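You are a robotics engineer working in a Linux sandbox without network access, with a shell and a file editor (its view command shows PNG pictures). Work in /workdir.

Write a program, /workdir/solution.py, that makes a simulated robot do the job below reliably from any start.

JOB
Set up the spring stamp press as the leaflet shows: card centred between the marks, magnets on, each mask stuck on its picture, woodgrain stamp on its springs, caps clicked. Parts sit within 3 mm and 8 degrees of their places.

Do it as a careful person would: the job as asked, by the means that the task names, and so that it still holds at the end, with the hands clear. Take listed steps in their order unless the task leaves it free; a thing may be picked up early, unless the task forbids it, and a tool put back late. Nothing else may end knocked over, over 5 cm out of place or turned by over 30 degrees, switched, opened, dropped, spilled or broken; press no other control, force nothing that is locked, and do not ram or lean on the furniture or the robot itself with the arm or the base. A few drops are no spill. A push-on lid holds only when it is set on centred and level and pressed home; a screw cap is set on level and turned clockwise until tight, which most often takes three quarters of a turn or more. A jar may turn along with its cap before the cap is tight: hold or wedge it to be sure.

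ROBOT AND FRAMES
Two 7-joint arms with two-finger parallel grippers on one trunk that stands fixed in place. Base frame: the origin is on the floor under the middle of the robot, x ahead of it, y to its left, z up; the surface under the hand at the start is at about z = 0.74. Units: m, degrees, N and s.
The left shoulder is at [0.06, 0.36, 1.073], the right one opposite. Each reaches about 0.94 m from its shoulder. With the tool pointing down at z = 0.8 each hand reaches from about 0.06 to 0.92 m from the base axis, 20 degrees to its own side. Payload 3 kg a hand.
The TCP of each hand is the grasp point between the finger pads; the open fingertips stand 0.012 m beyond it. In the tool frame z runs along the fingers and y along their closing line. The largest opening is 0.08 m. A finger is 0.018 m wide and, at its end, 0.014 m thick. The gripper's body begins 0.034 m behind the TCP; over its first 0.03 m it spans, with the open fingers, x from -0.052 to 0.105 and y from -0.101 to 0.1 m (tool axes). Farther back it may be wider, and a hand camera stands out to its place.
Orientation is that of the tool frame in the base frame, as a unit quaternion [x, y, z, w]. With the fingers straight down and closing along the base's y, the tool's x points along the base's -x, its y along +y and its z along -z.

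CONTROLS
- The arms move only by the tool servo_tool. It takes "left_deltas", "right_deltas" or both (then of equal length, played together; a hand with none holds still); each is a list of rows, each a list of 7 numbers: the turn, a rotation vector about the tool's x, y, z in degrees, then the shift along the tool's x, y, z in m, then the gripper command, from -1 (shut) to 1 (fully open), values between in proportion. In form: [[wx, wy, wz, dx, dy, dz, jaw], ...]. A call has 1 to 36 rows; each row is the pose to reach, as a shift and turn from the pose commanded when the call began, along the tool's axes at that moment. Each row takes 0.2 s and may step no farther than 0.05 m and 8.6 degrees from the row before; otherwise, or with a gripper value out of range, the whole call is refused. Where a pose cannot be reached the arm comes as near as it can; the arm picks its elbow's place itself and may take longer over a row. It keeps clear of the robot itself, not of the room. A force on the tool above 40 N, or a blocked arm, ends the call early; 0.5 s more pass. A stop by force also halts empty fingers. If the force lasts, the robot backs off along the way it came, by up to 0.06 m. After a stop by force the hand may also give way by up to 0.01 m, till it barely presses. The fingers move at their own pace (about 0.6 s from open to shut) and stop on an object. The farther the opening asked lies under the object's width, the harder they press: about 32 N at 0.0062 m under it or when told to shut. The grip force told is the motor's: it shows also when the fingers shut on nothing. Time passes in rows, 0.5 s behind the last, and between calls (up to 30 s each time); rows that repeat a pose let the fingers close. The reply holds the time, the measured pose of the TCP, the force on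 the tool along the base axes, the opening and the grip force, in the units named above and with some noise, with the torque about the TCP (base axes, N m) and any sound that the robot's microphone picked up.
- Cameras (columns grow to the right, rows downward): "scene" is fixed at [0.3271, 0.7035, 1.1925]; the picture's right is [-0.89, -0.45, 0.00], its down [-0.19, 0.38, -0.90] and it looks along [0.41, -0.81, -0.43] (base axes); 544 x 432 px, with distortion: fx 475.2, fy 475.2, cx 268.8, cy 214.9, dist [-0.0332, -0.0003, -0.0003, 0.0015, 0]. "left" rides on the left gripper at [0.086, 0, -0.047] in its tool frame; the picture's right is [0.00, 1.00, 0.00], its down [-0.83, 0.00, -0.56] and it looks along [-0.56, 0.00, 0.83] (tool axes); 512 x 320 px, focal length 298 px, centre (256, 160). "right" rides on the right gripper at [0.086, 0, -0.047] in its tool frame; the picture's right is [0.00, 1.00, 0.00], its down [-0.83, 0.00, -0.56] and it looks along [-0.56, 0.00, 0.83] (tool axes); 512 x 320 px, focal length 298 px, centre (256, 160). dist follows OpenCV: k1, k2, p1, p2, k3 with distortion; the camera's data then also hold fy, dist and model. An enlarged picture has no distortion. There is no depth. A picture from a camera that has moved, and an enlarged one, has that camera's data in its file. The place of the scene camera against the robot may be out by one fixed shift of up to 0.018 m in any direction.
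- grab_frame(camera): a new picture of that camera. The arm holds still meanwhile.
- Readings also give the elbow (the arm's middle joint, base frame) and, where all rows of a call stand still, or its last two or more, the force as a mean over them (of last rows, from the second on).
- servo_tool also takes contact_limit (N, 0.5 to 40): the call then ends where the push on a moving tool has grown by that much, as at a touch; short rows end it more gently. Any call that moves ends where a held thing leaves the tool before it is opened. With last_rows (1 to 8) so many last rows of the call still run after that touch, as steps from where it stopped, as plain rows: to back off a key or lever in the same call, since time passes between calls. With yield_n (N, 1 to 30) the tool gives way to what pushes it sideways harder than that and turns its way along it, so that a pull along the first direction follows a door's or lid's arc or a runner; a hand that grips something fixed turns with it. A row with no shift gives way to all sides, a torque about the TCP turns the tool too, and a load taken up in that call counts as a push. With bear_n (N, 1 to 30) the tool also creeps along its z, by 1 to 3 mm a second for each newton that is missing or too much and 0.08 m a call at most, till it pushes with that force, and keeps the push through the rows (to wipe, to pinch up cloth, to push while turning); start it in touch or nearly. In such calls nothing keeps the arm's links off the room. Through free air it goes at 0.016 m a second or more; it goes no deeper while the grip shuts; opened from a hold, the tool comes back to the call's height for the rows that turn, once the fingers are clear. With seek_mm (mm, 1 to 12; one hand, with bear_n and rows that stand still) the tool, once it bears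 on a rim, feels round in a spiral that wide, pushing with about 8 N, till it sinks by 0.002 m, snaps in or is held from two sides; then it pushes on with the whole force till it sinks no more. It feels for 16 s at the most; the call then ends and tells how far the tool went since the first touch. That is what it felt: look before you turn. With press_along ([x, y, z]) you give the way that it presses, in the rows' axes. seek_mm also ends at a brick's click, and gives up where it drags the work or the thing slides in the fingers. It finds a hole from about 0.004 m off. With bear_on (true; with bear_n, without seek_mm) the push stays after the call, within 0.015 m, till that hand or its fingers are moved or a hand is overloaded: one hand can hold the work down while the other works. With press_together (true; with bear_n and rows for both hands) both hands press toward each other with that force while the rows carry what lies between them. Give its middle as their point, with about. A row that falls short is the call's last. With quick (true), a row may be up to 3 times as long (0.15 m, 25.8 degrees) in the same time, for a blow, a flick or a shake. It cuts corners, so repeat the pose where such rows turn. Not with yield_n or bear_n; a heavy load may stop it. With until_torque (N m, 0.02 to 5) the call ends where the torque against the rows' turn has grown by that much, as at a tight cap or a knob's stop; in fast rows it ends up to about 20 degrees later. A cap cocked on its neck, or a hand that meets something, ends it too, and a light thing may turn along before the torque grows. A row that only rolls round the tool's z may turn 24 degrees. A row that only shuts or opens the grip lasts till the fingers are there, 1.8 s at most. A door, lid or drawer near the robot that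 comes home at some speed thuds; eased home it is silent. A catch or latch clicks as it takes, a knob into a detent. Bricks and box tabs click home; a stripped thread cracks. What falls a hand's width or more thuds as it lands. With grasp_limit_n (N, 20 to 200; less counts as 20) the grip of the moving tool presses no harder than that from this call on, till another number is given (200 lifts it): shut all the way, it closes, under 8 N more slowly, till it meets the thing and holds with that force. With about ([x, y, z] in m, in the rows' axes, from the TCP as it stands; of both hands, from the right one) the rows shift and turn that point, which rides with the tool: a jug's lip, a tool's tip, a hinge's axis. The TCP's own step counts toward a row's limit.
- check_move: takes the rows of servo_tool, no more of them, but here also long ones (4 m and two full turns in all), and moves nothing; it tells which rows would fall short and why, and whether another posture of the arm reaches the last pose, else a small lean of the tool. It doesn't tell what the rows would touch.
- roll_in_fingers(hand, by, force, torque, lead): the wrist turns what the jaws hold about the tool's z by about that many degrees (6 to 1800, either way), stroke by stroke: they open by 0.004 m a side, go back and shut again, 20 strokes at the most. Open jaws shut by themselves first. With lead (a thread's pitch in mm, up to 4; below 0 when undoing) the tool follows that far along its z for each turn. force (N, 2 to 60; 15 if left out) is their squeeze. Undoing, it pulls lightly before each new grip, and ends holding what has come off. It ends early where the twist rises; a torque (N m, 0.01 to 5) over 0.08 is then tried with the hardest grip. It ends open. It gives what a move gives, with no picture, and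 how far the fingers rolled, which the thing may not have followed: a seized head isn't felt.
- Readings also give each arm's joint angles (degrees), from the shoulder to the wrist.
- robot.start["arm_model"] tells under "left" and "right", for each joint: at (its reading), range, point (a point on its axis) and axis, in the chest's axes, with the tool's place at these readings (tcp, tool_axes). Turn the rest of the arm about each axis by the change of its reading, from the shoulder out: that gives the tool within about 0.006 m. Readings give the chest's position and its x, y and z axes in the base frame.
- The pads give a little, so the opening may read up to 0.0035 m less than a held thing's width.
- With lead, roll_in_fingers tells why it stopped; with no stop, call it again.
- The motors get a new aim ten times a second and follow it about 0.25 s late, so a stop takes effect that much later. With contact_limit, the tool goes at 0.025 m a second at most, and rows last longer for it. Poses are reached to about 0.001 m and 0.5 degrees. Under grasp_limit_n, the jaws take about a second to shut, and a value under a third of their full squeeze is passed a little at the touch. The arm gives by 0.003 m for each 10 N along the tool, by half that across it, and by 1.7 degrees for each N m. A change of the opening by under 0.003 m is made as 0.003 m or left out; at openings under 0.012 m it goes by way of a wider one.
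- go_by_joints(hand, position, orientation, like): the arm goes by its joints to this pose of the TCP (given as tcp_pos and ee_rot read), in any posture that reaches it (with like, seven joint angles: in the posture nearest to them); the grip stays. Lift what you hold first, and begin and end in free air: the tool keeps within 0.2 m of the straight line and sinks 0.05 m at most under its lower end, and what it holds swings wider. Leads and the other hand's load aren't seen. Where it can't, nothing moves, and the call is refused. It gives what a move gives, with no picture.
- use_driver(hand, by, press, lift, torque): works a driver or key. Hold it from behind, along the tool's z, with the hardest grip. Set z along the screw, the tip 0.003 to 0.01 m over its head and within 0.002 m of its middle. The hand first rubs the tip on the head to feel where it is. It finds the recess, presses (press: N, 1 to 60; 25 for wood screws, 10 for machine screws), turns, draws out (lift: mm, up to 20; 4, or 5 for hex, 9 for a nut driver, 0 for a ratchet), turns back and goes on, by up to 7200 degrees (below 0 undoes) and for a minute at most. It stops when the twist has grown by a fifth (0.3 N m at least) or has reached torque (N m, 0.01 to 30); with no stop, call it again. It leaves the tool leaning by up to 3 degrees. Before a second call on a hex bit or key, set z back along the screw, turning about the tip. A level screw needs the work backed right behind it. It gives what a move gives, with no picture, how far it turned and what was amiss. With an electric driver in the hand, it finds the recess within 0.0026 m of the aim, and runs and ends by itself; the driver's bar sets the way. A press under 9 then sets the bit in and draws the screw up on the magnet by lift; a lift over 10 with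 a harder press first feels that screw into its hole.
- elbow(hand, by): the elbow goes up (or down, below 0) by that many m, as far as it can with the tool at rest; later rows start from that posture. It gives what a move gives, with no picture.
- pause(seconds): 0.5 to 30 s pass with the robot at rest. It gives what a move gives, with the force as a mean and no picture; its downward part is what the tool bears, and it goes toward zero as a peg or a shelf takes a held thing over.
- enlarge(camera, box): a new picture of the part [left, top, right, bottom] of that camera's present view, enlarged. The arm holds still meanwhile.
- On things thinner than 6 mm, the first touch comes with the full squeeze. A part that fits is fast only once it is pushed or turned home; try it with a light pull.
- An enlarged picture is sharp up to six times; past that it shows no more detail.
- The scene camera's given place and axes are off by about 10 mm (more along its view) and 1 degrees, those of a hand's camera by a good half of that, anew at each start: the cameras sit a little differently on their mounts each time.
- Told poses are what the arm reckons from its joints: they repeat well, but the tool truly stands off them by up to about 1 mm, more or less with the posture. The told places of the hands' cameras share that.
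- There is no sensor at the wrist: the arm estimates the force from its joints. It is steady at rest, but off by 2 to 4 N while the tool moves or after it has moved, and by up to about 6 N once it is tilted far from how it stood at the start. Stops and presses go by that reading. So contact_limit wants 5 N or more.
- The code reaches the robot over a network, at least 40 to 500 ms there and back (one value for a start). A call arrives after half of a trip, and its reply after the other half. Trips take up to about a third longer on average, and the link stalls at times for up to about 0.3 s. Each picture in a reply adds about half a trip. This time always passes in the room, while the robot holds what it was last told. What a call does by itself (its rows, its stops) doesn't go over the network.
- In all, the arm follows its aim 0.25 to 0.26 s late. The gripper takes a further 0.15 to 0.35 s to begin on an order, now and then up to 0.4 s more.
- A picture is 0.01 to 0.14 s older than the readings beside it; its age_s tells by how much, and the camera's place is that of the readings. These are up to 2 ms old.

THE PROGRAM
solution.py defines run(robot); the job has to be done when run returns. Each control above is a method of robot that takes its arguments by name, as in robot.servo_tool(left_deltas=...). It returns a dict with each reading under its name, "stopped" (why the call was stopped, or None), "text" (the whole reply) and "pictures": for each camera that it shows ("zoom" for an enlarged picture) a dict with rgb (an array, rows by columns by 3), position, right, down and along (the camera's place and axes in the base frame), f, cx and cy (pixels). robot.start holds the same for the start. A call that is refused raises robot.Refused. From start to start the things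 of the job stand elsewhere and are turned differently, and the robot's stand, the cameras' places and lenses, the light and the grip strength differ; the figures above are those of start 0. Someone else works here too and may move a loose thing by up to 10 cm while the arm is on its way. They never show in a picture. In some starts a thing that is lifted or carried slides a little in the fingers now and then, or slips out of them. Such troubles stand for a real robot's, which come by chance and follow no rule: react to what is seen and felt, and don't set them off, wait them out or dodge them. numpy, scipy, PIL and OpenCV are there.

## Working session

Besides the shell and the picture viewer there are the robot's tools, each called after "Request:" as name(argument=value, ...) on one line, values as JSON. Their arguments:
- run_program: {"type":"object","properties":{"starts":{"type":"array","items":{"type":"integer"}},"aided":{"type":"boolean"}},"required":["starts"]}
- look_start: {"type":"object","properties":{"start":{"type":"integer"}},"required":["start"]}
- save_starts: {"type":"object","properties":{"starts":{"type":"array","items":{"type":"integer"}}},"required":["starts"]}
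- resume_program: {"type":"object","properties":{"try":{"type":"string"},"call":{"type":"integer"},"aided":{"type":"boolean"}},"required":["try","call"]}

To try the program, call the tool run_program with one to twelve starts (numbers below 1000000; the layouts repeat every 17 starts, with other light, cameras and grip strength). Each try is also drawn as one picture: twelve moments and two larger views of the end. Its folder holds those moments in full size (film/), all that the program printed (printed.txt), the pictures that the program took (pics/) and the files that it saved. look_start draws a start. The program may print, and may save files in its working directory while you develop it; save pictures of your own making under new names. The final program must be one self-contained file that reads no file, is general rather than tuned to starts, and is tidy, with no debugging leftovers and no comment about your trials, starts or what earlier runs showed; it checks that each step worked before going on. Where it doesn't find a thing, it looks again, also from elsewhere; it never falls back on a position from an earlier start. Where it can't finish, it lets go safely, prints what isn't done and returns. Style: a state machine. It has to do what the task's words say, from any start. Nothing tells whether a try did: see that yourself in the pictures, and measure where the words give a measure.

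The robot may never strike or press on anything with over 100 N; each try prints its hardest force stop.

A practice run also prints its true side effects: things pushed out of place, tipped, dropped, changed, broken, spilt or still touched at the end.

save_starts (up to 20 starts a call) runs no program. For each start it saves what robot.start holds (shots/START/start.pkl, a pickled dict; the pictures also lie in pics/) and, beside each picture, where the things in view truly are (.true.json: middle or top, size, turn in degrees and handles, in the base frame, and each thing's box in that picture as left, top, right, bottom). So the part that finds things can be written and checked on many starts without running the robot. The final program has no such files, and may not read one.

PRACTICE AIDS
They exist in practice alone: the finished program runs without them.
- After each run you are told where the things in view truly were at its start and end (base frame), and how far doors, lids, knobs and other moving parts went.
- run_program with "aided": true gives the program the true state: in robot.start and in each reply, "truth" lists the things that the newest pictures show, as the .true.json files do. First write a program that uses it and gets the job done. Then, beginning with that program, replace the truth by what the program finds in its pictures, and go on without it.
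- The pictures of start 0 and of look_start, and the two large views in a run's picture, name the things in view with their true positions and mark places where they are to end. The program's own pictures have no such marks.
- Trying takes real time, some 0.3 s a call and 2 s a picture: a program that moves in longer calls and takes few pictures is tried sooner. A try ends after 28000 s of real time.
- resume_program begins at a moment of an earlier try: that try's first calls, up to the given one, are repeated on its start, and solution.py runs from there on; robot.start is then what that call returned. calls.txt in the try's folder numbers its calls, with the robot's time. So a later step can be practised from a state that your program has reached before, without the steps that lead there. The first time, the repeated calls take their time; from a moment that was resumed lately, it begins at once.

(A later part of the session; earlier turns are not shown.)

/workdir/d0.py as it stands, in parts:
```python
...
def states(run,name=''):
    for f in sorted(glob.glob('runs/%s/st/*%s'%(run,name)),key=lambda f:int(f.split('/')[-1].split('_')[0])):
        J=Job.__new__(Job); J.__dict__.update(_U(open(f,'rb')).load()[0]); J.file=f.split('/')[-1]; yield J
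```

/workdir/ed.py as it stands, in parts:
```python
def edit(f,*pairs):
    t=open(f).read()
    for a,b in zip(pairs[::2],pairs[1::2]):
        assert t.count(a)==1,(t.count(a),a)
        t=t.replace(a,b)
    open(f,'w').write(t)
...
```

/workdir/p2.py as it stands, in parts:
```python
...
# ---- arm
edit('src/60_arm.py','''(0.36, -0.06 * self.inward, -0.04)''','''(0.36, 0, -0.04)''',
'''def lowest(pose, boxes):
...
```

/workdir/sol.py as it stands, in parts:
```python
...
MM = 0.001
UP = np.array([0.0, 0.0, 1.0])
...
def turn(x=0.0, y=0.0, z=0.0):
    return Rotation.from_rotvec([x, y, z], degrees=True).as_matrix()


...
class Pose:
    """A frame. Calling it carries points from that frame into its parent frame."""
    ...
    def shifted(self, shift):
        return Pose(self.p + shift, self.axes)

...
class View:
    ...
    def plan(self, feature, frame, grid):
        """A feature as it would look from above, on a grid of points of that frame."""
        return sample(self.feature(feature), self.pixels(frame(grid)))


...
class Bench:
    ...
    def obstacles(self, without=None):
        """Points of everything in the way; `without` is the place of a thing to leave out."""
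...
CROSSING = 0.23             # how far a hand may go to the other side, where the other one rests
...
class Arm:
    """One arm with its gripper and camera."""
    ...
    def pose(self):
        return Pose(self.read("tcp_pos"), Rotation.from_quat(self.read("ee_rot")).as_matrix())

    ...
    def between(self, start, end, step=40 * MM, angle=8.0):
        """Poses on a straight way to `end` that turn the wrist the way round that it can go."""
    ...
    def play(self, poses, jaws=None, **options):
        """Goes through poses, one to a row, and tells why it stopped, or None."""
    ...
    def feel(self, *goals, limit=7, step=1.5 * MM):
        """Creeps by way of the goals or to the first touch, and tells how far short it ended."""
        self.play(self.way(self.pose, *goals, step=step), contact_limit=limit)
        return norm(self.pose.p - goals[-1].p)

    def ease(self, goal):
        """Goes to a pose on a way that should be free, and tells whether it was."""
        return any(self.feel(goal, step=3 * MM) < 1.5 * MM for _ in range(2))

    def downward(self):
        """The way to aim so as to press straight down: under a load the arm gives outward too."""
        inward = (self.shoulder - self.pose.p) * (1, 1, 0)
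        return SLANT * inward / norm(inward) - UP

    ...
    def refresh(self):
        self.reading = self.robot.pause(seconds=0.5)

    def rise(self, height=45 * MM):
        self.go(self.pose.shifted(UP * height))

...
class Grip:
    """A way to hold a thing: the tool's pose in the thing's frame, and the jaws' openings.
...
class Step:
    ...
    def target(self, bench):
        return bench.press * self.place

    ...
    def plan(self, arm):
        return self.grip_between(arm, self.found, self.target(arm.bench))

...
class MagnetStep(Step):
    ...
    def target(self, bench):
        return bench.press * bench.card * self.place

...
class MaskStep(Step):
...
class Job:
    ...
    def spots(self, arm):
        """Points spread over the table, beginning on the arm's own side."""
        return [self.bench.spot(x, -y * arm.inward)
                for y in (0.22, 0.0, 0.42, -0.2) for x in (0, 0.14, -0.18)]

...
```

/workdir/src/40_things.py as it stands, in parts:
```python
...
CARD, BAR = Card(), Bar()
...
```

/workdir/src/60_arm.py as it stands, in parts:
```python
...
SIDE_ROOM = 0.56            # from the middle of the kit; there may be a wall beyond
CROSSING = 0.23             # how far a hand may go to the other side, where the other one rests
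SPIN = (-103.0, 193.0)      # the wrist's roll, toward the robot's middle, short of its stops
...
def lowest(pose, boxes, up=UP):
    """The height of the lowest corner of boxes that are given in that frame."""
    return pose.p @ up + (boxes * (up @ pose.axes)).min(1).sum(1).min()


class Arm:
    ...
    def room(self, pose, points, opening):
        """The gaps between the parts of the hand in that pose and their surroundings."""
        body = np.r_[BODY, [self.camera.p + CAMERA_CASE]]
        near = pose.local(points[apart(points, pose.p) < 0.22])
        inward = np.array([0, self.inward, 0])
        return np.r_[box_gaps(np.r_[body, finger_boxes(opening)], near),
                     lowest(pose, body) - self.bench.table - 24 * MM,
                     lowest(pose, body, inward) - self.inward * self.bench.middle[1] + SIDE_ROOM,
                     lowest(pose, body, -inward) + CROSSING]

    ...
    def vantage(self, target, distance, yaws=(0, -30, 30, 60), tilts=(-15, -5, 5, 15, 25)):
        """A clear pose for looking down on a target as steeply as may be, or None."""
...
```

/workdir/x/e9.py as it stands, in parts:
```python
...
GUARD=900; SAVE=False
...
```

```bash
cd /workdir; python3 - <<'E'
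from ed import *
between('src/70_steps.py','''        pats = 6 if small else 12
''','''        arm.rise(25 * MM)


class SpringStep''','''        down = arm.downward() * MM
        if arm.ease(tool.shifted(-3 * down)):
            arm.feel(tool.shifted(6 * down), limit=5, step=MM)
            tool = tool.shifted(UP * np.clip(arm.pose.p[2] - tool.p[2], -2 * MM, 0))
            for depth, lean in zip((2, 1.4, 2.4, 1.7, 1.4, 1.7), (0, 1, -1) * 2):
                arm.play([(tool * Pose(axes=turn(x=lean))).shifted(share * depth * down)
                          for share in (-1, 0, 1, 1, 1, 0.7, 0.4, 0, -1)])
''')
E
cat > x/calm5.py <<'E'
# dev only: logs the cost of each pat; pats again while the simulator is slow
_std=MaskStep.pat
def _pat(self,arm):
    robot=arm.robot; out=open('taps.txt','a'); play=Arm.play; costs=[]; cur=[None]
    def timed(a,poses,*k,**o):
        r=play(a,poses,*k,**o); costs.append('%s%.0f'%('' if len(poses)==9 and not o else '.',robot.real/max(robot.took,.1)))
        if o.get('contact_limit')==5: costs.append('[z%.1f]'%(1e3*(a.pose.p[2]-(cur[0].target(a.bench)*Grip(0,0,180-a.pose.tilt).pose).p[2])))
        return r
    Arm.play=timed
    try:
        for s in [self,self]+[s for s in arm.bench.seated if isinstance(s,MaskStep)][::-1]+[self]:
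            costs.clear(); cur[0]=s; _std(s,arm); arm.refresh(); c=robot.real/max(robot.took,.1)
            print(self.name[:5],s.name[:5],*costs,'=> %.0f'%c,file=out,flush=True)
            if c<6: break
    finally: Arm.play=play
MaskStep.pat=_pat
E
echo "GUARD=3000; SAVE=True" > x/g.py
./build x/dev.py x/log.py x/calm5.py x/g.py; sed -n '/    def pat(/,/^class SpringStep/p' src/70_steps.py; python3 -m pyflakes sol.py 2>&1 | head; nproc; df -h /workdir | tail -1; du -sh runs
```

```text
    def pat(self, arm):
        """Beds the freed mask down by light pats on its sheet, a fingertip to each side of its tab.

        On a small mask the fingers must keep close beside the tab.
        """
        target, small = self.target(arm.bench), self.thing.area < 500
        options = []
        for yaw, tilt in itertools.product(range(0, 360, 15), self.TILTS):
            tool, askew = target * Grip(0, yaw, tilt).pose, abs(np.sin(np.radians(yaw)))
            turning = abs(arm.spin(tool) - arm.spin(arm.pose))
            options.append((tool, abs(tilt) / 5 + 4 * small * askew + turning / 90))
        tool, _ = arm.best(options, arm.bench.obstacles(), 17 * MM)
        if tool is None:
            return
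        arm.jaw = (9 + 9 * abs(tool.axes[:, 1] @ target.axes[:, 0]) if small else 17) * MM
        arm.go(tool.shifted(UP * 24 * MM), exact=True)
        down = arm.downward() * MM
        if arm.ease(tool.shifted(-3 * down)):
            arm.feel(tool.shifted(6 * down), limit=5, step=MM)
            tool = tool.shifted(UP * np.clip(arm.pose.p[2] - tool.p[2], -2 * MM, 0))
            for depth, lean in zip((2, 1.4, 2.4, 1.7, 1.4, 1.7), (0, 1, -1) * 2):
                arm.play([(tool * Pose(axes=turn(x=lean))).shifted(share * depth * down)
                          for share in (-1, 0, 1, 1, 1, 0.7, 0.4, 0, -1)])
        arm.rise(25 * MM)


class SpringStep(Step):
python3.13: No module named pyflakes
2
/dev/vda        252G   22G   60G  27% /
21G	runs
```

```bash
cd /workdir; python3 - <<'E'
from ed import *
edit('src/60_arm.py','''                     lowest(pose, body, -inward) + CROSSING]''','''                     norm(pose(wrist) - self.home(wrist) * (1, -1, 1)) - HANDS_APART]''',
'''CROSSING = 0.23             # how far a hand may go to the other side, where the other one rests''','''HANDS_APART = 0.27          # the least from the working hand to the resting one''',
'''        inward = np.array([0, self.inward, 0])
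''','''        inward, wrist = np.array([0, self.inward, 0]), (0, 0, -0.12)
''')
E
./build x/dev.py x/log.py x/calm5.py x/g.py; cat > t67.py <<'E'
from d0 import *
for J in states('048_start15','pick'):
    a=J.arm; t=time.time(); st=J.steps[0]
    if st.thing is CARD: continue
    p=st.plan(a); print(J.file,st.name,p is not None,round(time.time()-t,1),a.room(a.pose,J.bench.obstacles(),.02)[-1].round(2))
a=J.arms['right']
print([a.vantage(s,.33) is not None for s in J.spots(a)])
E
python3 t67.py; ls -d runs/0[0-3]* | wc -l; rm -rf runs/0[0-3]*/data.pkl runs/0[0-3]*/pics; du -sh runs
```

```text
91_pick far magnet True 0.8 0.41
111_pick near magnet True 0.2 0.36
135_pick maple mask True 0.3 0.4
172_pick beech mask True 0.2 0.46
211_pick birch mask True 0.3 0.5
250_pick small acorn mask True 0.2 0.43
284_pick large acorn mask True 0.2 0.23
332_pick far spring True 0.6 0.41
355_pick near spring True 0.8 0.46
394_pick stamp bar True 0.5 0.3
414_pick far cap True 0.6 0.38
435_pick near cap True 0.9 0.43
[True, True, True, True, True, True, True, True, True, True, True, True]
53
20G	runs
```

Request:
run_program(starts=[39,40,41,42,43,44,45,46,47,48,49,50], aided=false)

```text
start 39: the program ran to its end; ended at 659 s after 319 calls; force stops 0; side effects: none; picture: runs/050_start39/film.png
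truly, at the start (base frame, m): spring stamp press middle [0.666, 0.047, 0.773], turned -88.0 degrees; stamped card panel middle [0.62, 0.276, 0.764], turned -84.0 degrees; blue maple mask middle [0.804, 0.21, 0.756], turned -100.0 degrees; blue birch mask middle [0.792, 0.305, 0.756], turned -55.0 degrees; blue beech mask middle [0.794, 0.257, 0.756], turned -70.0 degrees; blue large acorn mask middle [0.738, 0.276, 0.756], turned -95.0 degrees; blue small acorn mask middle [0.746, 0.216, 0.756], turned -70.0 degrees; woodgrain stamp bar middle [0.692, -0.121, 0.776], turned -82.0 degrees; coil spring middle [0.728, -0.284, 0.764], turned -121.0 degrees; red knob magnet middle [0.634, -0.227, 0.758], turned -121.0 degrees; coil spring middle [0.7, -0.33, 0.764], turned -121.0 degrees; red knob magnet middle [0.606, -0.273, 0.758], turned -121.0 degrees; yellow post cap middle [0.681, -0.256, 0.757], turned -121.0 degrees; yellow post cap middle [0.649, -0.317, 0.757], turned -19.0 degrees; acorn cut-out middle [0.655, 0.392, 0.769], turned -90.0 degrees; peg board middle [0.667, -0.279, 0.75], turned -121.0 degrees
truly, at the end (base frame, m): spring stamp press middle [0.666, 0.047, 0.773], turned -88.0 degrees; stamped card panel middle [0.665, 0.047, 0.756], turned -88.0 degrees; blue maple mask middle [0.706, 0.031, 0.765], turned -89.0 degrees; blue birch mask middle [0.669, 0.075, 0.765], turned -88.0 degrees; blue beech mask middle [0.653, 0.017, 0.765], turned -89.0 degrees; blue large acorn mask middle [0.624, 0.05, 0.765], turned -88.0 degrees; blue small acorn mask middle [0.611, 0.084, 0.765], turned -88.0 degrees; woodgrain stamp bar middle [0.692, -0.121, 0.776], turned -82.0 degrees; coil spring middle [0.728, -0.284, 0.764], turned -121.0 degrees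; red knob magnet middle [0.612, 0.004, 0.767], turned -135.0 degrees; coil spring middle [0.7, -0.33, 0.764], turned -121.0 degrees; yellow post cap middle [0.681, -0.256, 0.757], turned -121.0 degrees; yellow post cap middle [0.649, -0.317, 0.757], turned -19.0 degrees; stamp rest middle [0.692, -0.121, 0.75], turned -82.0 degrees; card rest middle [0.628, 0.277, 0.752], turned -86.0 degrees; black mask tile middle [0.773, 0.25, 0.743], turned -83.0 degrees

start 40: the program ran to its end; ended at 495 s after 305 calls; force stops 0; side effects: none; picture: runs/050_start40/film.png
truly, at the start (base frame, m): spring stamp press middle [0.566, -0.064, 0.773], turned -84.0 degrees; stamped card panel middle [0.522, 0.169, 0.764], turned -94.0 degrees; blue maple mask middle [0.706, 0.092, 0.756], turned -117.0 degrees; blue birch mask middle [0.722, 0.187, 0.756], turned -72.0 degrees; blue beech mask middle [0.71, 0.14, 0.756], turned -87.0 degrees; blue large acorn mask middle [0.661, 0.174, 0.756], turned -112.0 degrees; blue small acorn mask middle [0.656, 0.1, 0.755], turned 130.0 degrees; woodgrain stamp bar middle [0.448, -0.3, 0.762], turned 7.0 degrees; coil spring middle [0.629, -0.338, 0.764], turned 71.0 degrees; red knob magnet middle [0.506, -0.326, 0.758], turned -89.0 degrees; coil spring middle [0.617, -0.378, 0.764], turned -89.0 degrees; red knob magnet middle [0.508, -0.38, 0.758], turned -89.0 degrees; yellow post cap middle [0.561, -0.325, 0.757], turned -89.0 degrees; yellow post cap middle [0.579, -0.38, 0.757], turned 168.0 degrees; peg board middle [0.562, -0.352, 0.75], turned -89.0 degrees; stamp rest middle [0.574, -0.227, 0.75], turned -89.0 degrees
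truly, at the end (base frame, m): spring stamp press middle [0.566, -0.064, 0.773], turned -84.0 degrees; stamped card panel middle [0.565, -0.063, 0.756], turned -84.0 degrees; blue maple mask middle [0.607, -0.076, 0.765], turned -85.0 degrees; blue birch mask middle [0.566, -0.035, 0.765], turned -87.0 degrees; blue beech mask middle [0.555, -0.093, 0.765], turned -85.0 degrees; blue large acorn mask middle [0.662, 0.175, 0.756], turned -112.0 degrees; blue small acorn mask middle [0.51, -0.031, 0.765], turned -83.0 degrees; woodgrain stamp bar middle [0.448, -0.3, 0.762], turned 7.0 degrees; coil spring middle [0.629, -0.338, 0.764], turned 71.0 degrees; red knob magnet middle [0.615, -0.015, 0.767], turned 8.0 degrees; coil spring middle [0.617, -0.378, 0.764], turned -89.0 degrees; red knob magnet middle [0.515, -0.11, 0.767], turned -83.0 degrees; yellow post cap middle [0.561, -0.325, 0.757], turned -89.0 degrees; yellow post cap middle [0.579, -0.38, 0.757], turned 168.0 degrees; card rest middle [0.53, 0.169, 0.752], turned -94.0 degrees; stamp rest middle [0.574, -0.227, 0.75], turned -89.0 degrees

start 41: the program ran to its end; ended at 1030 s after 534 calls; force stops 0; side effects: none; picture: runs/050_start41/film.png
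truly, at the start (base frame, m): spring stamp press middle [0.662, 0.02, 0.773], turned -93.0 degrees; stamped card panel middle [0.535, 0.229, 0.764], turned -69.0 degrees; blue maple mask middle [0.776, 0.177, 0.756], turned -128.0 degrees; blue birch mask middle [0.809, 0.268, 0.756], turned -83.0 degrees; blue beech mask middle [0.789, 0.224, 0.756], turned -98.0 degrees; blue large acorn mask middle [0.748, 0.266, 0.756], turned -123.0 degrees; blue small acorn mask middle [0.728, 0.21, 0.756], turned -98.0 degrees; woodgrain stamp bar middle [0.688, -0.141, 0.776], turned -93.0 degrees; coil spring middle [0.681, -0.237, 0.764], turned -78.0 degrees; red knob magnet middle [0.573, -0.26, 0.758], turned -78.0 degrees; coil spring middle [0.692, -0.29, 0.764], turned -78.0 degrees; red knob magnet middle [0.585, -0.313, 0.758], turned -78.0 degrees; yellow post cap middle [0.627, -0.248, 0.757], turned -78.0 degrees; yellow post cap middle [0.628, -0.32, 0.757], turned 13.0 degrees; acorn cut-out middle [0.655, 0.392, 0.769], turned -90.0 degrees; green beech leaf cut-out middle [0.725, 0.392, 0.787], turned -90.0 degrees
truly, at the end (base frame, m): spring stamp press middle [0.662, 0.02, 0.773], turned -93.0 degrees; stamped card panel middle [0.661, 0.02, 0.756], turned -93.0 degrees; blue maple mask middle [0.7, 0.001, 0.765], turned -93.0 degrees; blue birch mask middle [0.667, 0.048, 0.765], turned -93.0 degrees; blue beech mask middle [0.645, -0.008, 0.765], turned -93.0 degrees; blue large acorn mask middle [0.621, 0.028, 0.765], turned -94.0 degrees; blue small acorn mask middle [0.611, 0.061, 0.765], turned -92.0 degrees; woodgrain stamp bar middle [0.662, 0.02, 0.8], turned -93.0 degrees; coil spring middle [0.761, 0.015, 0.768], turned -110.0 degrees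; red knob magnet middle [0.604, -0.018, 0.767], turned -96.0 degrees; coil spring middle [0.562, 0.025, 0.768], turned -50.0 degrees; red knob magnet middle [0.718, 0.061, 0.767], turned -11.0 degrees; yellow post cap middle [0.432, -0.139, 0.749], turned 112.0 degrees; yellow post cap middle [0.762, 0.015, 0.802], turned 82.0 degrees; peg board middle [0.633, -0.275, 0.75], turned -78.0 degrees; card rest middle [0.543, 0.232, 0.752], turned -69.0 degrees
far cap: the right arm was stopped: stopped in row 4 (right hand): the held thing left the tool; the commanded pose is now the measured one
near cap: the fingers met something on their way to the near cap
near cap: the right arm was stopped: stopped in row 1 (right hand): the arm was blocked (forearm on something outside); the commanded pose is now the measured one
near cap: the right arm was stopped: stopped in row 1 (right hand): the arm was blocked (forearm on something outside); the commanded pose is now the measured one
near cap: the right arm was stopped: stopped in row 1 (right hand): the arm was blocked (forearm on something outside); the commanded pose is now the measured one
near cap: the right arm was stopped: stopped in row 1 (right hand): the arm was blocked (forearm on something outside); the commanded pose is now the measured one
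Not done: near cap

start 42: the program ran to its end; ended at 753 s after 467 calls; force stops 0; side effects: none; picture: runs/050_start42/film.png
truly, at the start (base frame, m): spring stamp press middle [0.753, 0.024, 0.773], turned -91.0 degrees; stamped card panel middle [0.668, 0.23, 0.764], turned -98.0 degrees; blue maple mask middle [0.827, 0.202, 0.756], turned -116.0 degrees; blue birch mask middle [0.842, 0.313, 0.755], turned -99.0 degrees; blue beech mask middle [0.83, 0.25, 0.756], turned -86.0 degrees; blue large acorn mask middle [0.781, 0.284, 0.756], turned -111.0 degrees; blue small acorn mask middle [0.773, 0.224, 0.756], turned -86.0 degrees; woodgrain stamp bar middle [0.738, -0.132, 0.776], turned -83.0 degrees; coil spring middle [0.808, -0.251, 0.764], turned -65.0 degrees; red knob magnet middle [0.708, -0.297, 0.758], turned -65.0 degrees; coil spring middle [0.841, -0.311, 0.764], turned 79.0 degrees; red knob magnet middle [0.73, -0.346, 0.758], turned -65.0 degrees; yellow post cap middle [0.758, -0.274, 0.757], turned -65.0 degrees; yellow post cap middle [0.78, -0.323, 0.757], turned -65.0 degrees; acorn cut-out middle [0.705, 0.392, 0.769], turned -90.0 degrees; green beech leaf cut-out middle [0.775, 0.392, 0.787], turned -90.0 degrees
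truly, at the end (base frame, m): spring stamp press middle [0.715, 0.024, 0.773], turned -91.0 degrees; stamped card panel middle [0.715, 0.026, 0.756], turned -91.0 degrees; blue maple mask middle [0.755, 0.008, 0.765], turned -92.0 degrees; blue birch mask middle [0.72, 0.053, 0.765], turned -91.0 degrees; blue beech mask middle [0.7, -0.003, 0.765], turned -93.0 degrees; blue large acorn mask middle [0.675, 0.032, 0.765], turned -91.0 degrees; blue small acorn mask middle [0.663, 0.064, 0.765], turned -91.0 degrees; woodgrain stamp bar middle [0.716, 0.024, 0.8], turned -91.0 degrees; coil spring middle [0.615, 0.026, 0.768], turned -66.0 degrees; red knob magnet middle [0.771, 0.067, 0.767], turned -36.0 degrees; coil spring middle [0.814, 0.023, 0.768], turned 76.0 degrees; red knob magnet middle [0.66, -0.015, 0.767], turned -66.0 degrees; yellow post cap middle [0.615, 0.026, 0.802], turned 9.0 degrees; yellow post cap middle [0.815, 0.023, 0.802], turned 10.0 degrees; peg board middle [0.769, -0.299, 0.75], turned -65.0 degrees; acorn cut-out middle [0.635, 0.468, 0.769], turned -90.0 degrees

start 43: the program ran to its end; ended at 743 s after 438 calls; force stops 0; side effects: sp spring0 is still touched; picture: runs/050_start43/film.png
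truly, at the start (base frame, m): spring stamp press middle [0.716, -0.116, 0.773], turned -89.0 degrees; stamped card panel middle [0.592, 0.106, 0.764], turned -82.0 degrees; blue maple mask middle [0.83, 0.058, 0.756], turned -114.0 degrees; blue birch mask middle [0.846, 0.166, 0.755], turned 11.0 degrees; blue beech mask middle [0.831, 0.106, 0.756], turned -84.0 degrees; blue large acorn mask middle [0.781, 0.138, 0.756], turned -109.0 degrees; blue small acorn mask middle [0.775, 0.078, 0.756], turned -84.0 degrees; woodgrain stamp bar middle [0.841, -0.337, 0.76], turned -19.0 degrees; coil spring middle [0.712, -0.4, 0.764], turned -102.0 degrees; red knob magnet middle [0.605, -0.363, 0.758], turned 27.0 degrees; coil spring middle [0.7, -0.453, 0.764], turned -102.0 degrees; red knob magnet middle [0.593, -0.43, 0.758], turned -102.0 degrees; yellow post cap middle [0.644, -0.371, 0.757], turned -95.0 degrees; yellow post cap middle [0.647, -0.442, 0.757], turned -102.0 degrees; red maple leaf cut-out middle [0.615, 0.715, 0.784], turned -90.0 degrees; peg board middle [0.652, -0.415, 0.75], turned -102.0 degrees
truly, at the end (base frame, m): spring stamp press middle [0.677, -0.115, 0.773], turned -89.0 degrees; stamped card panel middle [0.676, -0.115, 0.756], turned -88.0 degrees; blue maple mask middle [0.716, -0.133, 0.765], turned -89.0 degrees; blue birch mask middle [0.678, -0.087, 0.765], turned -88.0 degrees; blue beech mask middle [0.663, -0.144, 0.765], turned -88.0 degrees; blue large acorn mask middle [0.636, -0.112, 0.765], turned -87.0 degrees; blue small acorn mask middle [0.621, -0.08, 0.765], turned -88.0 degrees; woodgrain stamp bar middle [0.841, -0.337, 0.76], turned -19.0 degrees; coil spring middle [0.776, -0.113, 0.77], turned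 -101.0 degrees; red knob magnet middle [0.623, -0.159, 0.767], turned 29.0 degrees; coil spring middle [0.7, -0.453, 0.764], turned -102.0 degrees; red knob magnet middle [0.73, -0.072, 0.767], turned 4.0 degrees; yellow post cap middle [0.644, -0.371, 0.757], turned -95.0 degrees; yellow post cap middle [0.647, -0.442, 0.757], turned -102.0 degrees; stamp rest middle [0.71, -0.28, 0.75], turned -90.0 degrees; black mask tile middle [0.811, 0.104, 0.743], turned -94.0 degrees

start 44: the program ran to its end; ended at 1052 s after 527 calls; force stops 0; side effects: none; picture: runs/050_start44/film.png
truly, at the start (base frame, m): spring stamp press middle [0.665, 0.039, 0.773], turned -89.0 degrees; stamped card panel middle [0.656, 0.213, 0.764], turned -105.0 degrees; blue maple mask middle [0.825, 0.207, 0.756], turned -109.0 degrees; blue birch mask middle [0.846, 0.318, 0.755], turned -145.0 degrees; blue beech mask middle [0.822, 0.255, 0.756], turned -79.0 degrees; blue large acorn mask middle [0.77, 0.282, 0.756], turned -104.0 degrees; blue small acorn mask middle [0.769, 0.222, 0.756], turned -79.0 degrees; woodgrain stamp bar middle [0.718, -0.165, 0.766], turned 88.0 degrees; coil spring middle [0.803, -0.24, 0.764], turned -58.0 degrees; red knob magnet middle [0.71, -0.297, 0.758], turned -58.0 degrees; coil spring middle [0.832, -0.285, 0.764], turned -58.0 degrees; red knob magnet middle [0.738, -0.343, 0.758], turned -58.0 degrees; yellow post cap middle [0.756, -0.269, 0.757], turned -58.0 degrees; yellow post cap middle [0.785, -0.314, 0.757], turned -58.0 degrees; acorn cut-out middle [0.705, 0.392, 0.769], turned -90.0 degrees; acorn cut-out middle [0.635, 0.468, 0.769], turned -90.0 degrees
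truly, at the end (base frame, m): spring stamp press middle [0.665, 0.039, 0.773], turned -89.0 degrees; stamped card panel middle [0.662, 0.039, 0.756], turned -90.0 degrees; blue maple mask middle [0.701, 0.022, 0.765], turned -89.0 degrees; blue birch mask middle [0.667, 0.066, 0.765], turned -89.0 degrees; blue beech mask middle [0.648, 0.01, 0.765], turned -90.0 degrees; blue large acorn mask middle [0.623, 0.043, 0.765], turned -90.0 degrees; blue small acorn mask middle [0.609, 0.075, 0.765], turned -90.0 degrees; woodgrain stamp bar middle [0.665, 0.038, 0.8], turned 91.0 degrees; coil spring middle [0.764, 0.04, 0.768], turned -12.0 degrees; red knob magnet middle [0.719, 0.081, 0.767], turned -42.0 degrees; coil spring middle [0.565, 0.037, 0.768], turned -23.0 degrees; red knob magnet middle [0.61, -0.004, 0.767], turned -58.0 degrees; yellow post cap middle [0.756, -0.268, 0.757], turned -58.0 degrees; yellow post cap middle [0.755, -0.064, 0.749], turned 37.0 degrees; peg board middle [0.771, -0.291, 0.75], turned -58.0 degrees; stamp rest middle [0.659, -0.116, 0.75], turned -91.0 degrees
near spring: the fingers did not shut on the spring
far cap: the right arm was stopped: stopped in row 15 (right hand): the held thing left the tool; the commanded pose is now the measured one
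far cap: the far cap is no longer where it was
far cap: the far cap is no longer where it was
far cap: the far cap is no longer where it was
far cap: the far cap is no longer where it was
Not done: far cap, near cap

start 45: the program ran to its end; ended at 655 s after 347 calls; force stops 0; side effects: none; picture: runs/050_start45/film.png
truly, at the start (base frame, m): spring stamp press middle [0.685, -0.054, 0.773], turned -89.0 degrees; stamped card panel middle [0.562, 0.102, 0.764], turned -90.0 degrees; blue maple mask middle [0.824, 0.091, 0.756], turned -107.0 degrees; blue birch mask middle [0.823, 0.188, 0.756], turned -62.0 degrees; blue beech mask middle [0.819, 0.139, 0.756], turned -77.0 degrees; blue large acorn mask middle [0.766, 0.164, 0.756], turned -102.0 degrees; blue small acorn mask middle [0.767, 0.104, 0.756], turned -77.0 degrees; woodgrain stamp bar middle [0.707, -0.207, 0.776], turned -94.0 degrees; coil spring middle [0.804, -0.337, 0.764], turned -102.0 degrees; red knob magnet middle [0.697, -0.315, 0.758], turned -102.0 degrees; coil spring middle [0.815, -0.377, 0.764], turned -58.0 degrees; red knob magnet middle [0.67, -0.36, 0.758], turned 105.0 degrees; yellow post cap middle [0.759, -0.311, 0.757], turned -5.0 degrees; yellow post cap middle [0.766, -0.377, 0.757], turned 138.0 degrees; acorn cut-out middle [0.705, 0.292, 0.769], turned -90.0 degrees; green beech leaf cut-out middle [0.775, 0.292, 0.787], turned -90.0 degrees
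truly, at the end (base frame, m): spring stamp press middle [0.685, -0.054, 0.773], turned -89.0 degrees; stamped card panel middle [0.685, -0.053, 0.756], turned -89.0 degrees; blue maple mask middle [0.725, -0.07, 0.765], turned -89.0 degrees; blue birch mask middle [0.688, -0.024, 0.765], turned -90.0 degrees; blue beech mask middle [0.671, -0.082, 0.765], turned -87.0 degrees; blue large acorn mask middle [0.766, 0.164, 0.756], turned -102.0 degrees; blue small acorn mask middle [0.632, -0.016, 0.765], turned -89.0 degrees; woodgrain stamp bar middle [0.707, -0.207, 0.776], turned -94.0 degrees; coil spring middle [0.804, -0.337, 0.764], turned -102.0 degrees; red knob magnet middle [0.741, -0.012, 0.767], turned -42.0 degrees; coil spring middle [0.815, -0.377, 0.764], turned -58.0 degrees; red knob magnet middle [0.63, -0.094, 0.767], turned 105.0 degrees; yellow post cap middle [0.759, -0.311, 0.757], turned -5.0 degrees; yellow post cap middle [0.766, -0.377, 0.757], turned 138.0 degrees; black mask tile middle [0.8, 0.134, 0.743], turned -87.0 degrees; green beech leaf cut-out middle [0.775, 0.292, 0.787], turned -90.0 degrees

start 46: the program ran to its end; ended at 948 s after 555 calls; force stops 0; side effects: none; picture: runs/050_start46/film.png
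truly, at the start (base frame, m): spring stamp press middle [0.661, 0.013, 0.773], turned -90.0 degrees; stamped card panel middle [0.54, 0.236, 0.764], turned -104.0 degrees; blue maple mask middle [0.768, 0.208, 0.756], turned -114.0 degrees; blue birch mask middle [0.779, 0.303, 0.756], turned -69.0 degrees; blue beech mask middle [0.769, 0.256, 0.756], turned -84.0 degrees; blue large acorn mask middle [0.719, 0.287, 0.756], turned -109.0 degrees; blue small acorn mask middle [0.713, 0.227, 0.756], turned -84.0 degrees; woodgrain stamp bar middle [0.555, -0.136, 0.776], turned -86.0 degrees; coil spring middle [0.588, -0.231, 0.764], turned -75.0 degrees; red knob magnet middle [0.481, -0.259, 0.758], turned -75.0 degrees; coil spring middle [0.602, -0.283, 0.764], turned -75.0 degrees; red knob magnet middle [0.495, -0.311, 0.758], turned -75.0 degrees; yellow post cap middle [0.546, -0.227, 0.757], turned 58.0 degrees; yellow post cap middle [0.549, -0.297, 0.757], turned -75.0 degrees; peg board middle [0.542, -0.271, 0.75], turned -75.0 degrees; stamp rest middle [0.555, -0.136, 0.75], turned -86.0 degrees
truly, at the end (base frame, m): spring stamp press middle [0.661, 0.013, 0.773], turned -90.0 degrees; stamped card panel middle [0.659, 0.012, 0.756], turned -90.0 degrees; blue maple mask middle [0.699, -0.005, 0.765], turned -90.0 degrees; blue birch mask middle [0.662, 0.043, 0.765], turned -90.0 degrees; blue beech mask middle [0.643, -0.017, 0.765], turned -90.0 degrees; blue large acorn mask middle [0.618, 0.017, 0.765], turned -90.0 degrees; blue small acorn mask middle [0.605, 0.05, 0.765], turned -90.0 degrees; woodgrain stamp bar middle [0.661, 0.013, 0.8], turned -90.0 degrees; coil spring middle [0.76, 0.012, 0.768], turned -46.0 degrees; red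 knob magnet middle [0.606, -0.03, 0.767], turned -90.0 degrees; coil spring middle [0.561, 0.014, 0.768], turned -45.0 degrees; red knob magnet middle [0.716, 0.054, 0.767], turned 0.0 degrees; yellow post cap middle [0.561, 0.013, 0.802], turned 117.0 degrees; yellow post cap middle [0.761, 0.012, 0.802], turned 0.0 degrees; peg board middle [0.542, -0.271, 0.75], turned -75.0 degrees; card rest middle [0.536, 0.237, 0.752], turned -104.0 degrees
small acorn mask: it is nowhere to be seen
small acorn mask: it is nowhere to be seen

start 47: the program ran to its end; ended at 488 s after 293 calls; force stops 0; side effects: none; picture: runs/050_start47/film.png
truly, at the start (base frame, m): spring stamp press middle [0.757, 0.022, 0.773], turned -83.0 degrees; stamped card panel middle [0.609, 0.216, 0.764], turned -100.0 degrees; blue maple mask middle [0.858, 0.189, 0.756], turned -101.0 degrees; blue birch mask middle [0.847, 0.285, 0.756], turned -56.0 degrees; blue beech mask middle [0.848, 0.236, 0.756], turned -71.0 degrees; blue large acorn mask middle [0.792, 0.256, 0.756], turned -96.0 degrees; blue small acorn mask middle [0.804, 0.206, 0.755], turned -154.0 degrees; woodgrain stamp bar middle [0.742, -0.147, 0.776], turned -91.0 degrees; coil spring middle [0.765, -0.25, 0.764], turned -100.0 degrees; red knob magnet middle [0.657, -0.231, 0.758], turned -100.0 degrees; coil spring middle [0.774, -0.292, 0.764], turned -160.0 degrees; red knob magnet middle [0.641, -0.269, 0.758], turned -76.0 degrees; yellow post cap middle [0.704, -0.228, 0.757], turned -2.0 degrees; yellow post cap middle [0.702, -0.294, 0.757], turned -100.0 degrees; acorn cut-out middle [0.705, 0.392, 0.769], turned -90.0 degrees; peg board middle [0.707, -0.267, 0.75],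 turned -100.0 degrees
truly, at the end (base frame, m): spring stamp press middle [0.718, 0.016, 0.773], turned -84.0 degrees; stamped card panel middle [0.719, 0.015, 0.756], turned -84.0 degrees; blue maple mask middle [0.761, 0.002, 0.765], turned -83.0 degrees; blue birch mask middle [0.719, 0.043, 0.765], turned -85.0 degrees; blue beech mask middle [0.708, -0.015, 0.765], turned -85.0 degrees; blue large acorn mask middle [0.792, 0.256, 0.756], turned -96.0 degrees; blue small acorn mask middle [0.661, 0.047, 0.765], turned -82.0 degrees; woodgrain stamp bar middle [0.742, -0.147, 0.776], turned -91.0 degrees; coil spring middle [0.765, -0.25, 0.764], turned -100.0 degrees; red knob magnet middle [0.768, 0.063, 0.767], turned -79.0 degrees; coil spring middle [0.774, -0.292, 0.764], turned -160.0 degrees; red knob magnet middle [0.67, -0.032, 0.767], turned -84.0 degrees; yellow post cap middle [0.704, -0.228, 0.757], turned -2.0 degrees; yellow post cap middle [0.702, -0.294, 0.757], turned -100.0 degrees; card rest middle [0.616, 0.216, 0.752], turned -100.0 degrees; stamp rest middle [0.742, -0.147, 0.75], turned -91.0 degrees

start 48: the program ran to its end; ended at 998 s after 486 calls; force stops 0; side effects: none; picture: runs/050_start48/film.png
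truly, at the start (base frame, m): spring stamp press middle [0.636, -0.022, 0.773], turned -88.0 degrees; stamped card panel middle [0.507, 0.163, 0.764], turned -75.0 degrees; blue maple mask middle [0.796, 0.139, 0.756], turned -118.0 degrees; blue birch mask middle [0.808, 0.253, 0.755], turned -47.0 degrees; blue beech mask middle [0.801, 0.186, 0.756], turned -88.0 degrees; blue large acorn mask middle [0.753, 0.222, 0.756], turned -113.0 degrees; blue small acorn mask middle [0.743, 0.163, 0.756], turned -88.0 degrees; woodgrain stamp bar middle [0.737, -0.351, 0.76], turned -1.0 degrees; coil spring middle [0.671, -0.312, 0.764], turned -81.0 degrees; red knob magnet middle [0.562, -0.329, 0.758], turned -81.0 degrees; coil spring middle [0.68, -0.365, 0.764], turned -81.0 degrees; red knob magnet middle [0.571, -0.383, 0.758], turned -81.0 degrees; yellow post cap middle [0.617, -0.321, 0.757], turned -81.0 degrees; yellow post cap middle [0.625, -0.374, 0.757], turned -81.0 degrees; card rest middle [0.516, 0.166, 0.752], turned -75.0 degrees; acorn cut-out middle [0.655, 0.342, 0.769], turned -90.0 degrees
truly, at the end (base frame, m): spring stamp press middle [0.636, -0.022, 0.773], turned -88.0 degrees; stamped card panel middle [0.636, -0.022, 0.756], turned -88.0 degrees; blue maple mask middle [0.676, -0.038, 0.765], turned -88.0 degrees; blue birch mask middle [0.639, 0.006, 0.765], turned -88.0 degrees; blue beech mask middle [0.622, -0.051, 0.765], turned -89.0 degrees; blue large acorn mask middle [0.595, -0.018, 0.765], turned -88.0 degrees; blue small acorn mask middle [0.581, 0.013, 0.765], turned -88.0 degrees; woodgrain stamp bar middle [0.636, -0.022, 0.8], turned 91.0 degrees; coil spring middle [0.536, -0.026, 0.768], turned -42.0 degrees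; red knob magnet middle [0.69, 0.022, 0.767], turned 10.0 degrees; coil spring middle [0.735, -0.019, 0.768], turned -79.0 degrees; red knob magnet middle [0.583, -0.065, 0.767], turned -80.0 degrees; yellow post cap middle [0.536, -0.025, 0.802], turned -5.0 degrees; yellow post cap middle [0.736, -0.02, 0.802], turned 25.0 degrees; peg board middle [0.621, -0.347, 0.75], turned -81.0 degrees; stamp rest middle [0.616, -0.222, 0.75], turned -81.0 degrees
card: the pictures of the press do not agree

start 49: the program ran to its end; ended at 891 s after 462 calls; force stops 0; side effects: none; picture: runs/050_start49/film.png
truly, at the start (base frame, m): spring stamp press middle [0.661, 0.035, 0.773], turned -85.0 degrees; stamped card panel middle [0.552, 0.235, 0.764], turned -90.0 degrees; blue maple mask middle [0.783, 0.191, 0.756], turned -112.0 degrees; blue birch mask middle [0.789, 0.287, 0.756], turned -67.0 degrees; blue beech mask middle [0.782, 0.239, 0.756], turned -82.0 degrees; blue large acorn mask middle [0.713, 0.255, 0.755], turned -41.0 degrees; blue small acorn mask middle [0.717, 0.195, 0.755], turned -170.0 degrees; woodgrain stamp bar middle [0.662, -0.149, 0.776], turned -92.0 degrees; coil spring middle [0.686, -0.243, 0.764], turned -95.0 degrees; red knob magnet middle [0.576, -0.234, 0.758], turned -95.0 degrees; coil spring middle [0.682, -0.296, 0.764], turned -95.0 degrees; red knob magnet middle [0.593, -0.281, 0.758], turned 34.0 degrees; yellow post cap middle [0.618, -0.238, 0.757], turned -82.0 degrees; yellow post cap middle [0.627, -0.292, 0.757], turned -95.0 degrees; green beech leaf cut-out middle [0.725, 0.392, 0.787], turned -90.0 degrees; acorn cut-out middle [0.655, 0.392, 0.769], turned -90.0 degrees
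truly, at the end (base frame, m): spring stamp press middle [0.661, 0.035, 0.773], turned -85.0 degrees; stamped card panel middle [0.66, 0.035, 0.756], turned -85.0 degrees; blue maple mask middle [0.702, 0.022, 0.765], turned -86.0 degrees; blue birch mask middle [0.662, 0.064, 0.765], turned -85.0 degrees; blue beech mask middle [0.648, 0.006, 0.765], turned -86.0 degrees; blue large acorn mask middle [0.62, 0.038, 0.765], turned -85.0 degrees; blue small acorn mask middle [0.604, 0.069, 0.765], turned -84.0 degrees; woodgrain stamp bar middle [0.661, 0.036, 0.8], turned -85.0 degrees; coil spring middle [0.561, 0.027, 0.768], turned -44.0 degrees; red knob magnet middle [0.61, -0.011, 0.767], turned -104.0 degrees; coil spring middle [0.761, 0.044, 0.768], turned -71.0 degrees; red knob magnet middle [0.713, 0.083, 0.767], turned 159.0 degrees; yellow post cap middle [0.761, 0.044, 0.802], turned -3.0 degrees; yellow post cap middle [0.562, 0.027, 0.802], turned -16.0 degrees; peg board middle [0.629, -0.265, 0.75], turned -95.0 degrees; acorn cut-out middle [0.585, 0.468, 0.769], turned -90.0 degrees
near magnet: the near magnet is no longer where it was

start 50: the program ran to its end; ended at 762 s after 425 calls; force stops 0; side effects: none; picture: runs/050_start50/film.png
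truly, at the start (base frame, m): spring stamp press middle [0.661, 0.043, 0.773], turned -92.0 degrees; stamped card panel middle [0.57, 0.265, 0.764], turned -82.0 degrees; blue maple mask middle [0.769, 0.192, 0.756], turned -114.0 degrees; blue birch mask middle [0.78, 0.288, 0.756], turned -69.0 degrees; blue beech mask middle [0.77, 0.24, 0.756], turned -84.0 degrees; blue large acorn mask middle [0.72, 0.272, 0.756], turned -109.0 degrees; blue small acorn mask middle [0.715, 0.212, 0.756], turned -84.0 degrees; woodgrain stamp bar middle [0.622, -0.128, 0.776], turned -89.0 degrees; coil spring middle [0.738, -0.255, 0.764], turned -77.0 degrees; red knob magnet middle [0.612, -0.28, 0.758], turned -66.0 degrees; coil spring middle [0.732, -0.313, 0.764], turned -150.0 degrees; red knob magnet middle [0.629, -0.347, 0.758], turned -178.0 degrees; yellow post cap middle [0.669, -0.266, 0.757], turned 173.0 degrees; yellow post cap middle [0.697, -0.32, 0.757], turned -77.0 degrees; stamp rest middle [0.622, -0.128, 0.75], turned -89.0 degrees; peg board middle [0.691, -0.294, 0.75], turned -77.0 degrees
truly, at the end (base frame, m): spring stamp press middle [0.661, 0.043, 0.773], turned -92.0 degrees; stamped card panel middle [0.659, 0.043, 0.756], turned -91.0 degrees; blue maple mask middle [0.699, 0.024, 0.765], turned -92.0 degrees; blue birch mask middle [0.664, 0.072, 0.765], turned -91.0 degrees; blue beech mask middle [0.645, 0.014, 0.765], turned -91.0 degrees; blue large acorn mask middle [0.621, 0.048, 0.765], turned -92.0 degrees; blue small acorn mask middle [0.608, 0.081, 0.765], turned -91.0 degrees; woodgrain stamp bar middle [0.661, 0.043, 0.8], turned -92.0 degrees; red knob magnet middle [0.716, 0.084, 0.767], turned 7.0 degrees; coil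 spring middle [0.56, 0.046, 0.768], turned -122.0 degrees; red knob magnet middle [0.605, 0.002, 0.767], turned -179.0 degrees; yellow post cap middle [0.561, 0.047, 0.802], turned -130.0 degrees; yellow post cap middle [0.76, 0.039, 0.802], turned -33.0 degrees; peg board middle [0.691, -0.294, 0.75], turned -77.0 degrees; acorn cut-out middle [0.585, 0.468, 0.769], turned -90.0 degrees; card rest middle [0.578, 0.267, 0.752], turned -83.0 degrees
```

```bash
cd /workdir; for s in 39 40 41 42 43 44 45 46 47 48 49 50; do echo "# $s $(tail -1 runs/050_start$s/log.txt | cut -c1-30)"; cut -c1-95 runs/050_start$s/taps.txt; done
```

```text
# 39  659 #319 END real 3016 ['larg
maple maple .19 .17 .13 [z-0.5] 2 2 1 1 1 1 .1 => 1
beech beech .1 .1 .1 [z-0.3] 2 1 4 13 11 2 .2 => 1
birch birch 23 .27 .22 .14 [z-0.1] 2 1 1 1 1 1 .1 => 1
small small .33 .28 .17 [z-0.1] 7 8 1 1 2 1 .1 => 1
large large .28 .30 .14 [z-0.4] 1 24 38 33 34 42 .41 => 34
# 40  495 #305 END real 3096 ['smal
maple maple .15 .13 .11 [z-0.3] 2 1 1 1 1 1 .1 => 1
beech beech .20 .17 .22 .7 [z-0.5] 1 1 2 1 1 2 .1 => 1
birch birch 1 .1 .1 [z-0.3] 2 1 1 1 1 1 .1 => 1
small small .71 .77 .63 .72 [z-0.3] 57 49 57 46 59 49 .42 => 40
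# 41 1029 #534 END real 2193 ['near
maple maple .21 .21 .17 .10 [z-0.4] 1 3 11 7 2 2 .2 => 1
beech beech .26 .18 .11 [z-0.5] 1 1 1 1 1 1 .1 => 1
birch birch .1 .1 .3 [z-0.2] 5 3 12 1 1 1 .1 => 1
small small .24 .31 .23 .16 [z-0.5] 6 1 1 1 1 1 .1 => 1
large large .27 .27 .17 [z-0.6] 6 1 1 1 1 1 .1 => 1
# 42  753 #467 END real 1648 [] 
maple maple .18 .20 .17 .10 [z-0.3] 2 2 2 3 3 2 .2 => 1
beech beech .20 .20 .15 [z-0.3] 2 1 1 1 2 1 .1 => 1
birch birch .19 .21 .7 [z-0.1] 1 1 1 1 1 1 .1 => 1
small small .22 .32 .21 .13 [z-0.3] 2 1 2 1 2 1 .1 => 1
large large 1 .1 .1 [z-0.2] 2 2 1 1 1 1 .1 => 1
# 43  743 #438 END real 3005 ['far 
maple maple .15 .20 .10 [z-0.8] 6 8 9 7 1 1 .1 => 1
maple maple .1 .1 .1 [z-0.6] 1 1 5 15 5 1 .1 => 1
maple maple .1 .1 .1 [z-0.6] 1 1 2 2 1 1 .1 => 1
beech beech .1 .1 .1 [z-0.8] 1 1 2 1 1 1 .1 => 1
birch birch .25 .24 .16 [z-0.6] 1 1 1 1 1 1 .1 => 1
small small .33 .31 .31 [z-0.5] 28 32 29 32 30 28 .29 => 36
small small .33 .36 .32 [z-0.8] 27 24 29 29 29 39 .40 => 33
small birch .32 .39 .17 [z-0.7] 1 1 1 1 1 1 .1 => 1
large large .1 .1 .1 .1 [z-0.8] 1 1 1 1 1 2 .1 => 1
# 44 1052 #527 END real 1905 ['far 
maple maple .18 .21 .11 [z-0.7] 9 8 1 1 1 1 .1 => 1
beech beech .24 .23 .15 [z-0.5] 1 1 1 1 1 1 .1 => 1
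birch birch .1 .1 .1 .1 [z-0.6] 2 1 2 1 1 1 .1 => 1
small small .35 .29 .13 [z-0.7] 1 1 1 1 1 1 .1 => 1
large large .1 .1 .1 [z-0.6] 1 1 1 1 1 1 .1 => 1
# 45  655 #347 END real 3102 ['larg
maple maple .22 .17 .10 [z-0.6] 1 1 1 1 1 1 .1 => 1
beech beech .22 .22 .13 [z-0.6] 1 1 1 1 1 1 .1 => 1
birch birch 24 .28 .14 [z-0.4] 1 1 1 1 1 1 .1 => 1
small small .28 .25 .18 [z-0.5] 1 1 1 1 1 1 .1 => 1
# 46  948 #555 END real 2163 [] 
maple maple .1 .1 .1 [z-0.7] 1 2 1 1 1 1 .1 => 1
beech beech .1 .1 .2 [z-0.6] 1 9 6 1 2 1 .1 => 1
birch birch 27 .23 .14 [z-0.7] 10 12 8 1 1 1 .1 => 1
small small .34 .26 .21 [z-0.7] 14 12 12 1 1 1 .1 => 1
large large .31 .38 .30 .17 [z-0.6] 2 1 1 1 1 1 .1 => 1
# 47  488 #293 END real 3076 ['smal
maple maple .16 .17 .9 [z-0.3] 1 1 1 2 1 1 .1 => 1
beech beech .20 .18 .8 [z-0.3] 3 1 1 1 1 1 .1 => 1
birch birch .1 .1 .1 [z-0.4] 2 1 1 1 1 1 .1 => 1
small small .89 .101 .81 [z-0.4] 82 81 69 72 66 86 .94 => 74
# 48  998 #486 END real 2083 [] 
maple maple .1 .1 .1 [z-0.2] 1 1 1 1 1 3 .31 => 21
maple maple .24 .25 .20 .20 [z0.0] 1 1 1 1 1 1 .1 => 1
beech beech .1 .1 .1 [z-0.1] 1 1 1 1 1 1 .1 => 1
birch birch .1 .1 .1 [z-0.2] 2 1 1 1 1 1 .1 => 0
small small .33 .31 .27 [z-0.3] 1 1 1 1 1 1 .1 => 1
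large large 31 .36 .32 .27 [z-0.1] 4 1 1 1 1 1 .1 => 1
# 49  891 #462 END real 2128 [] 
maple maple .1 .1 .1 [z-0.5] 2 1 1 1 1 1 .1 => 1
beech beech .20 .21 .13 [z-0.5] 2 2 2 2 2 1 .1 => 1
birch birch .22 .26 .25 .13 [z-0.7] 1 1 1 1 1 1 .1 => 1
small small .25 .21 .19 [z-0.4] 1 1 1 1 1 1 .1 => 1
large large .29 .33 .27 .18 [z-0.4] 4 1 1 1 1 1 .1 => 1
# 50  762 #425 END real 1754 [] 
maple maple .14 .17 .15 .8 [z-0.7] 1 1 1 1 1 1 .1 => 1
beech beech .1 .1 .1 [z-0.9] 1 1 1 2 1 1 .1 => 1
birch birch 24 .23 .15 [z-0.9] 1 1 2 1 1 1 .1 => 1
small small .25 .20 .21 [z-0.7] 6 1 1 1 1 1 .1 => 1
large large 26 .20 .16 [z-0.8] 1 1 1 1 1 1 .1 => 1
```

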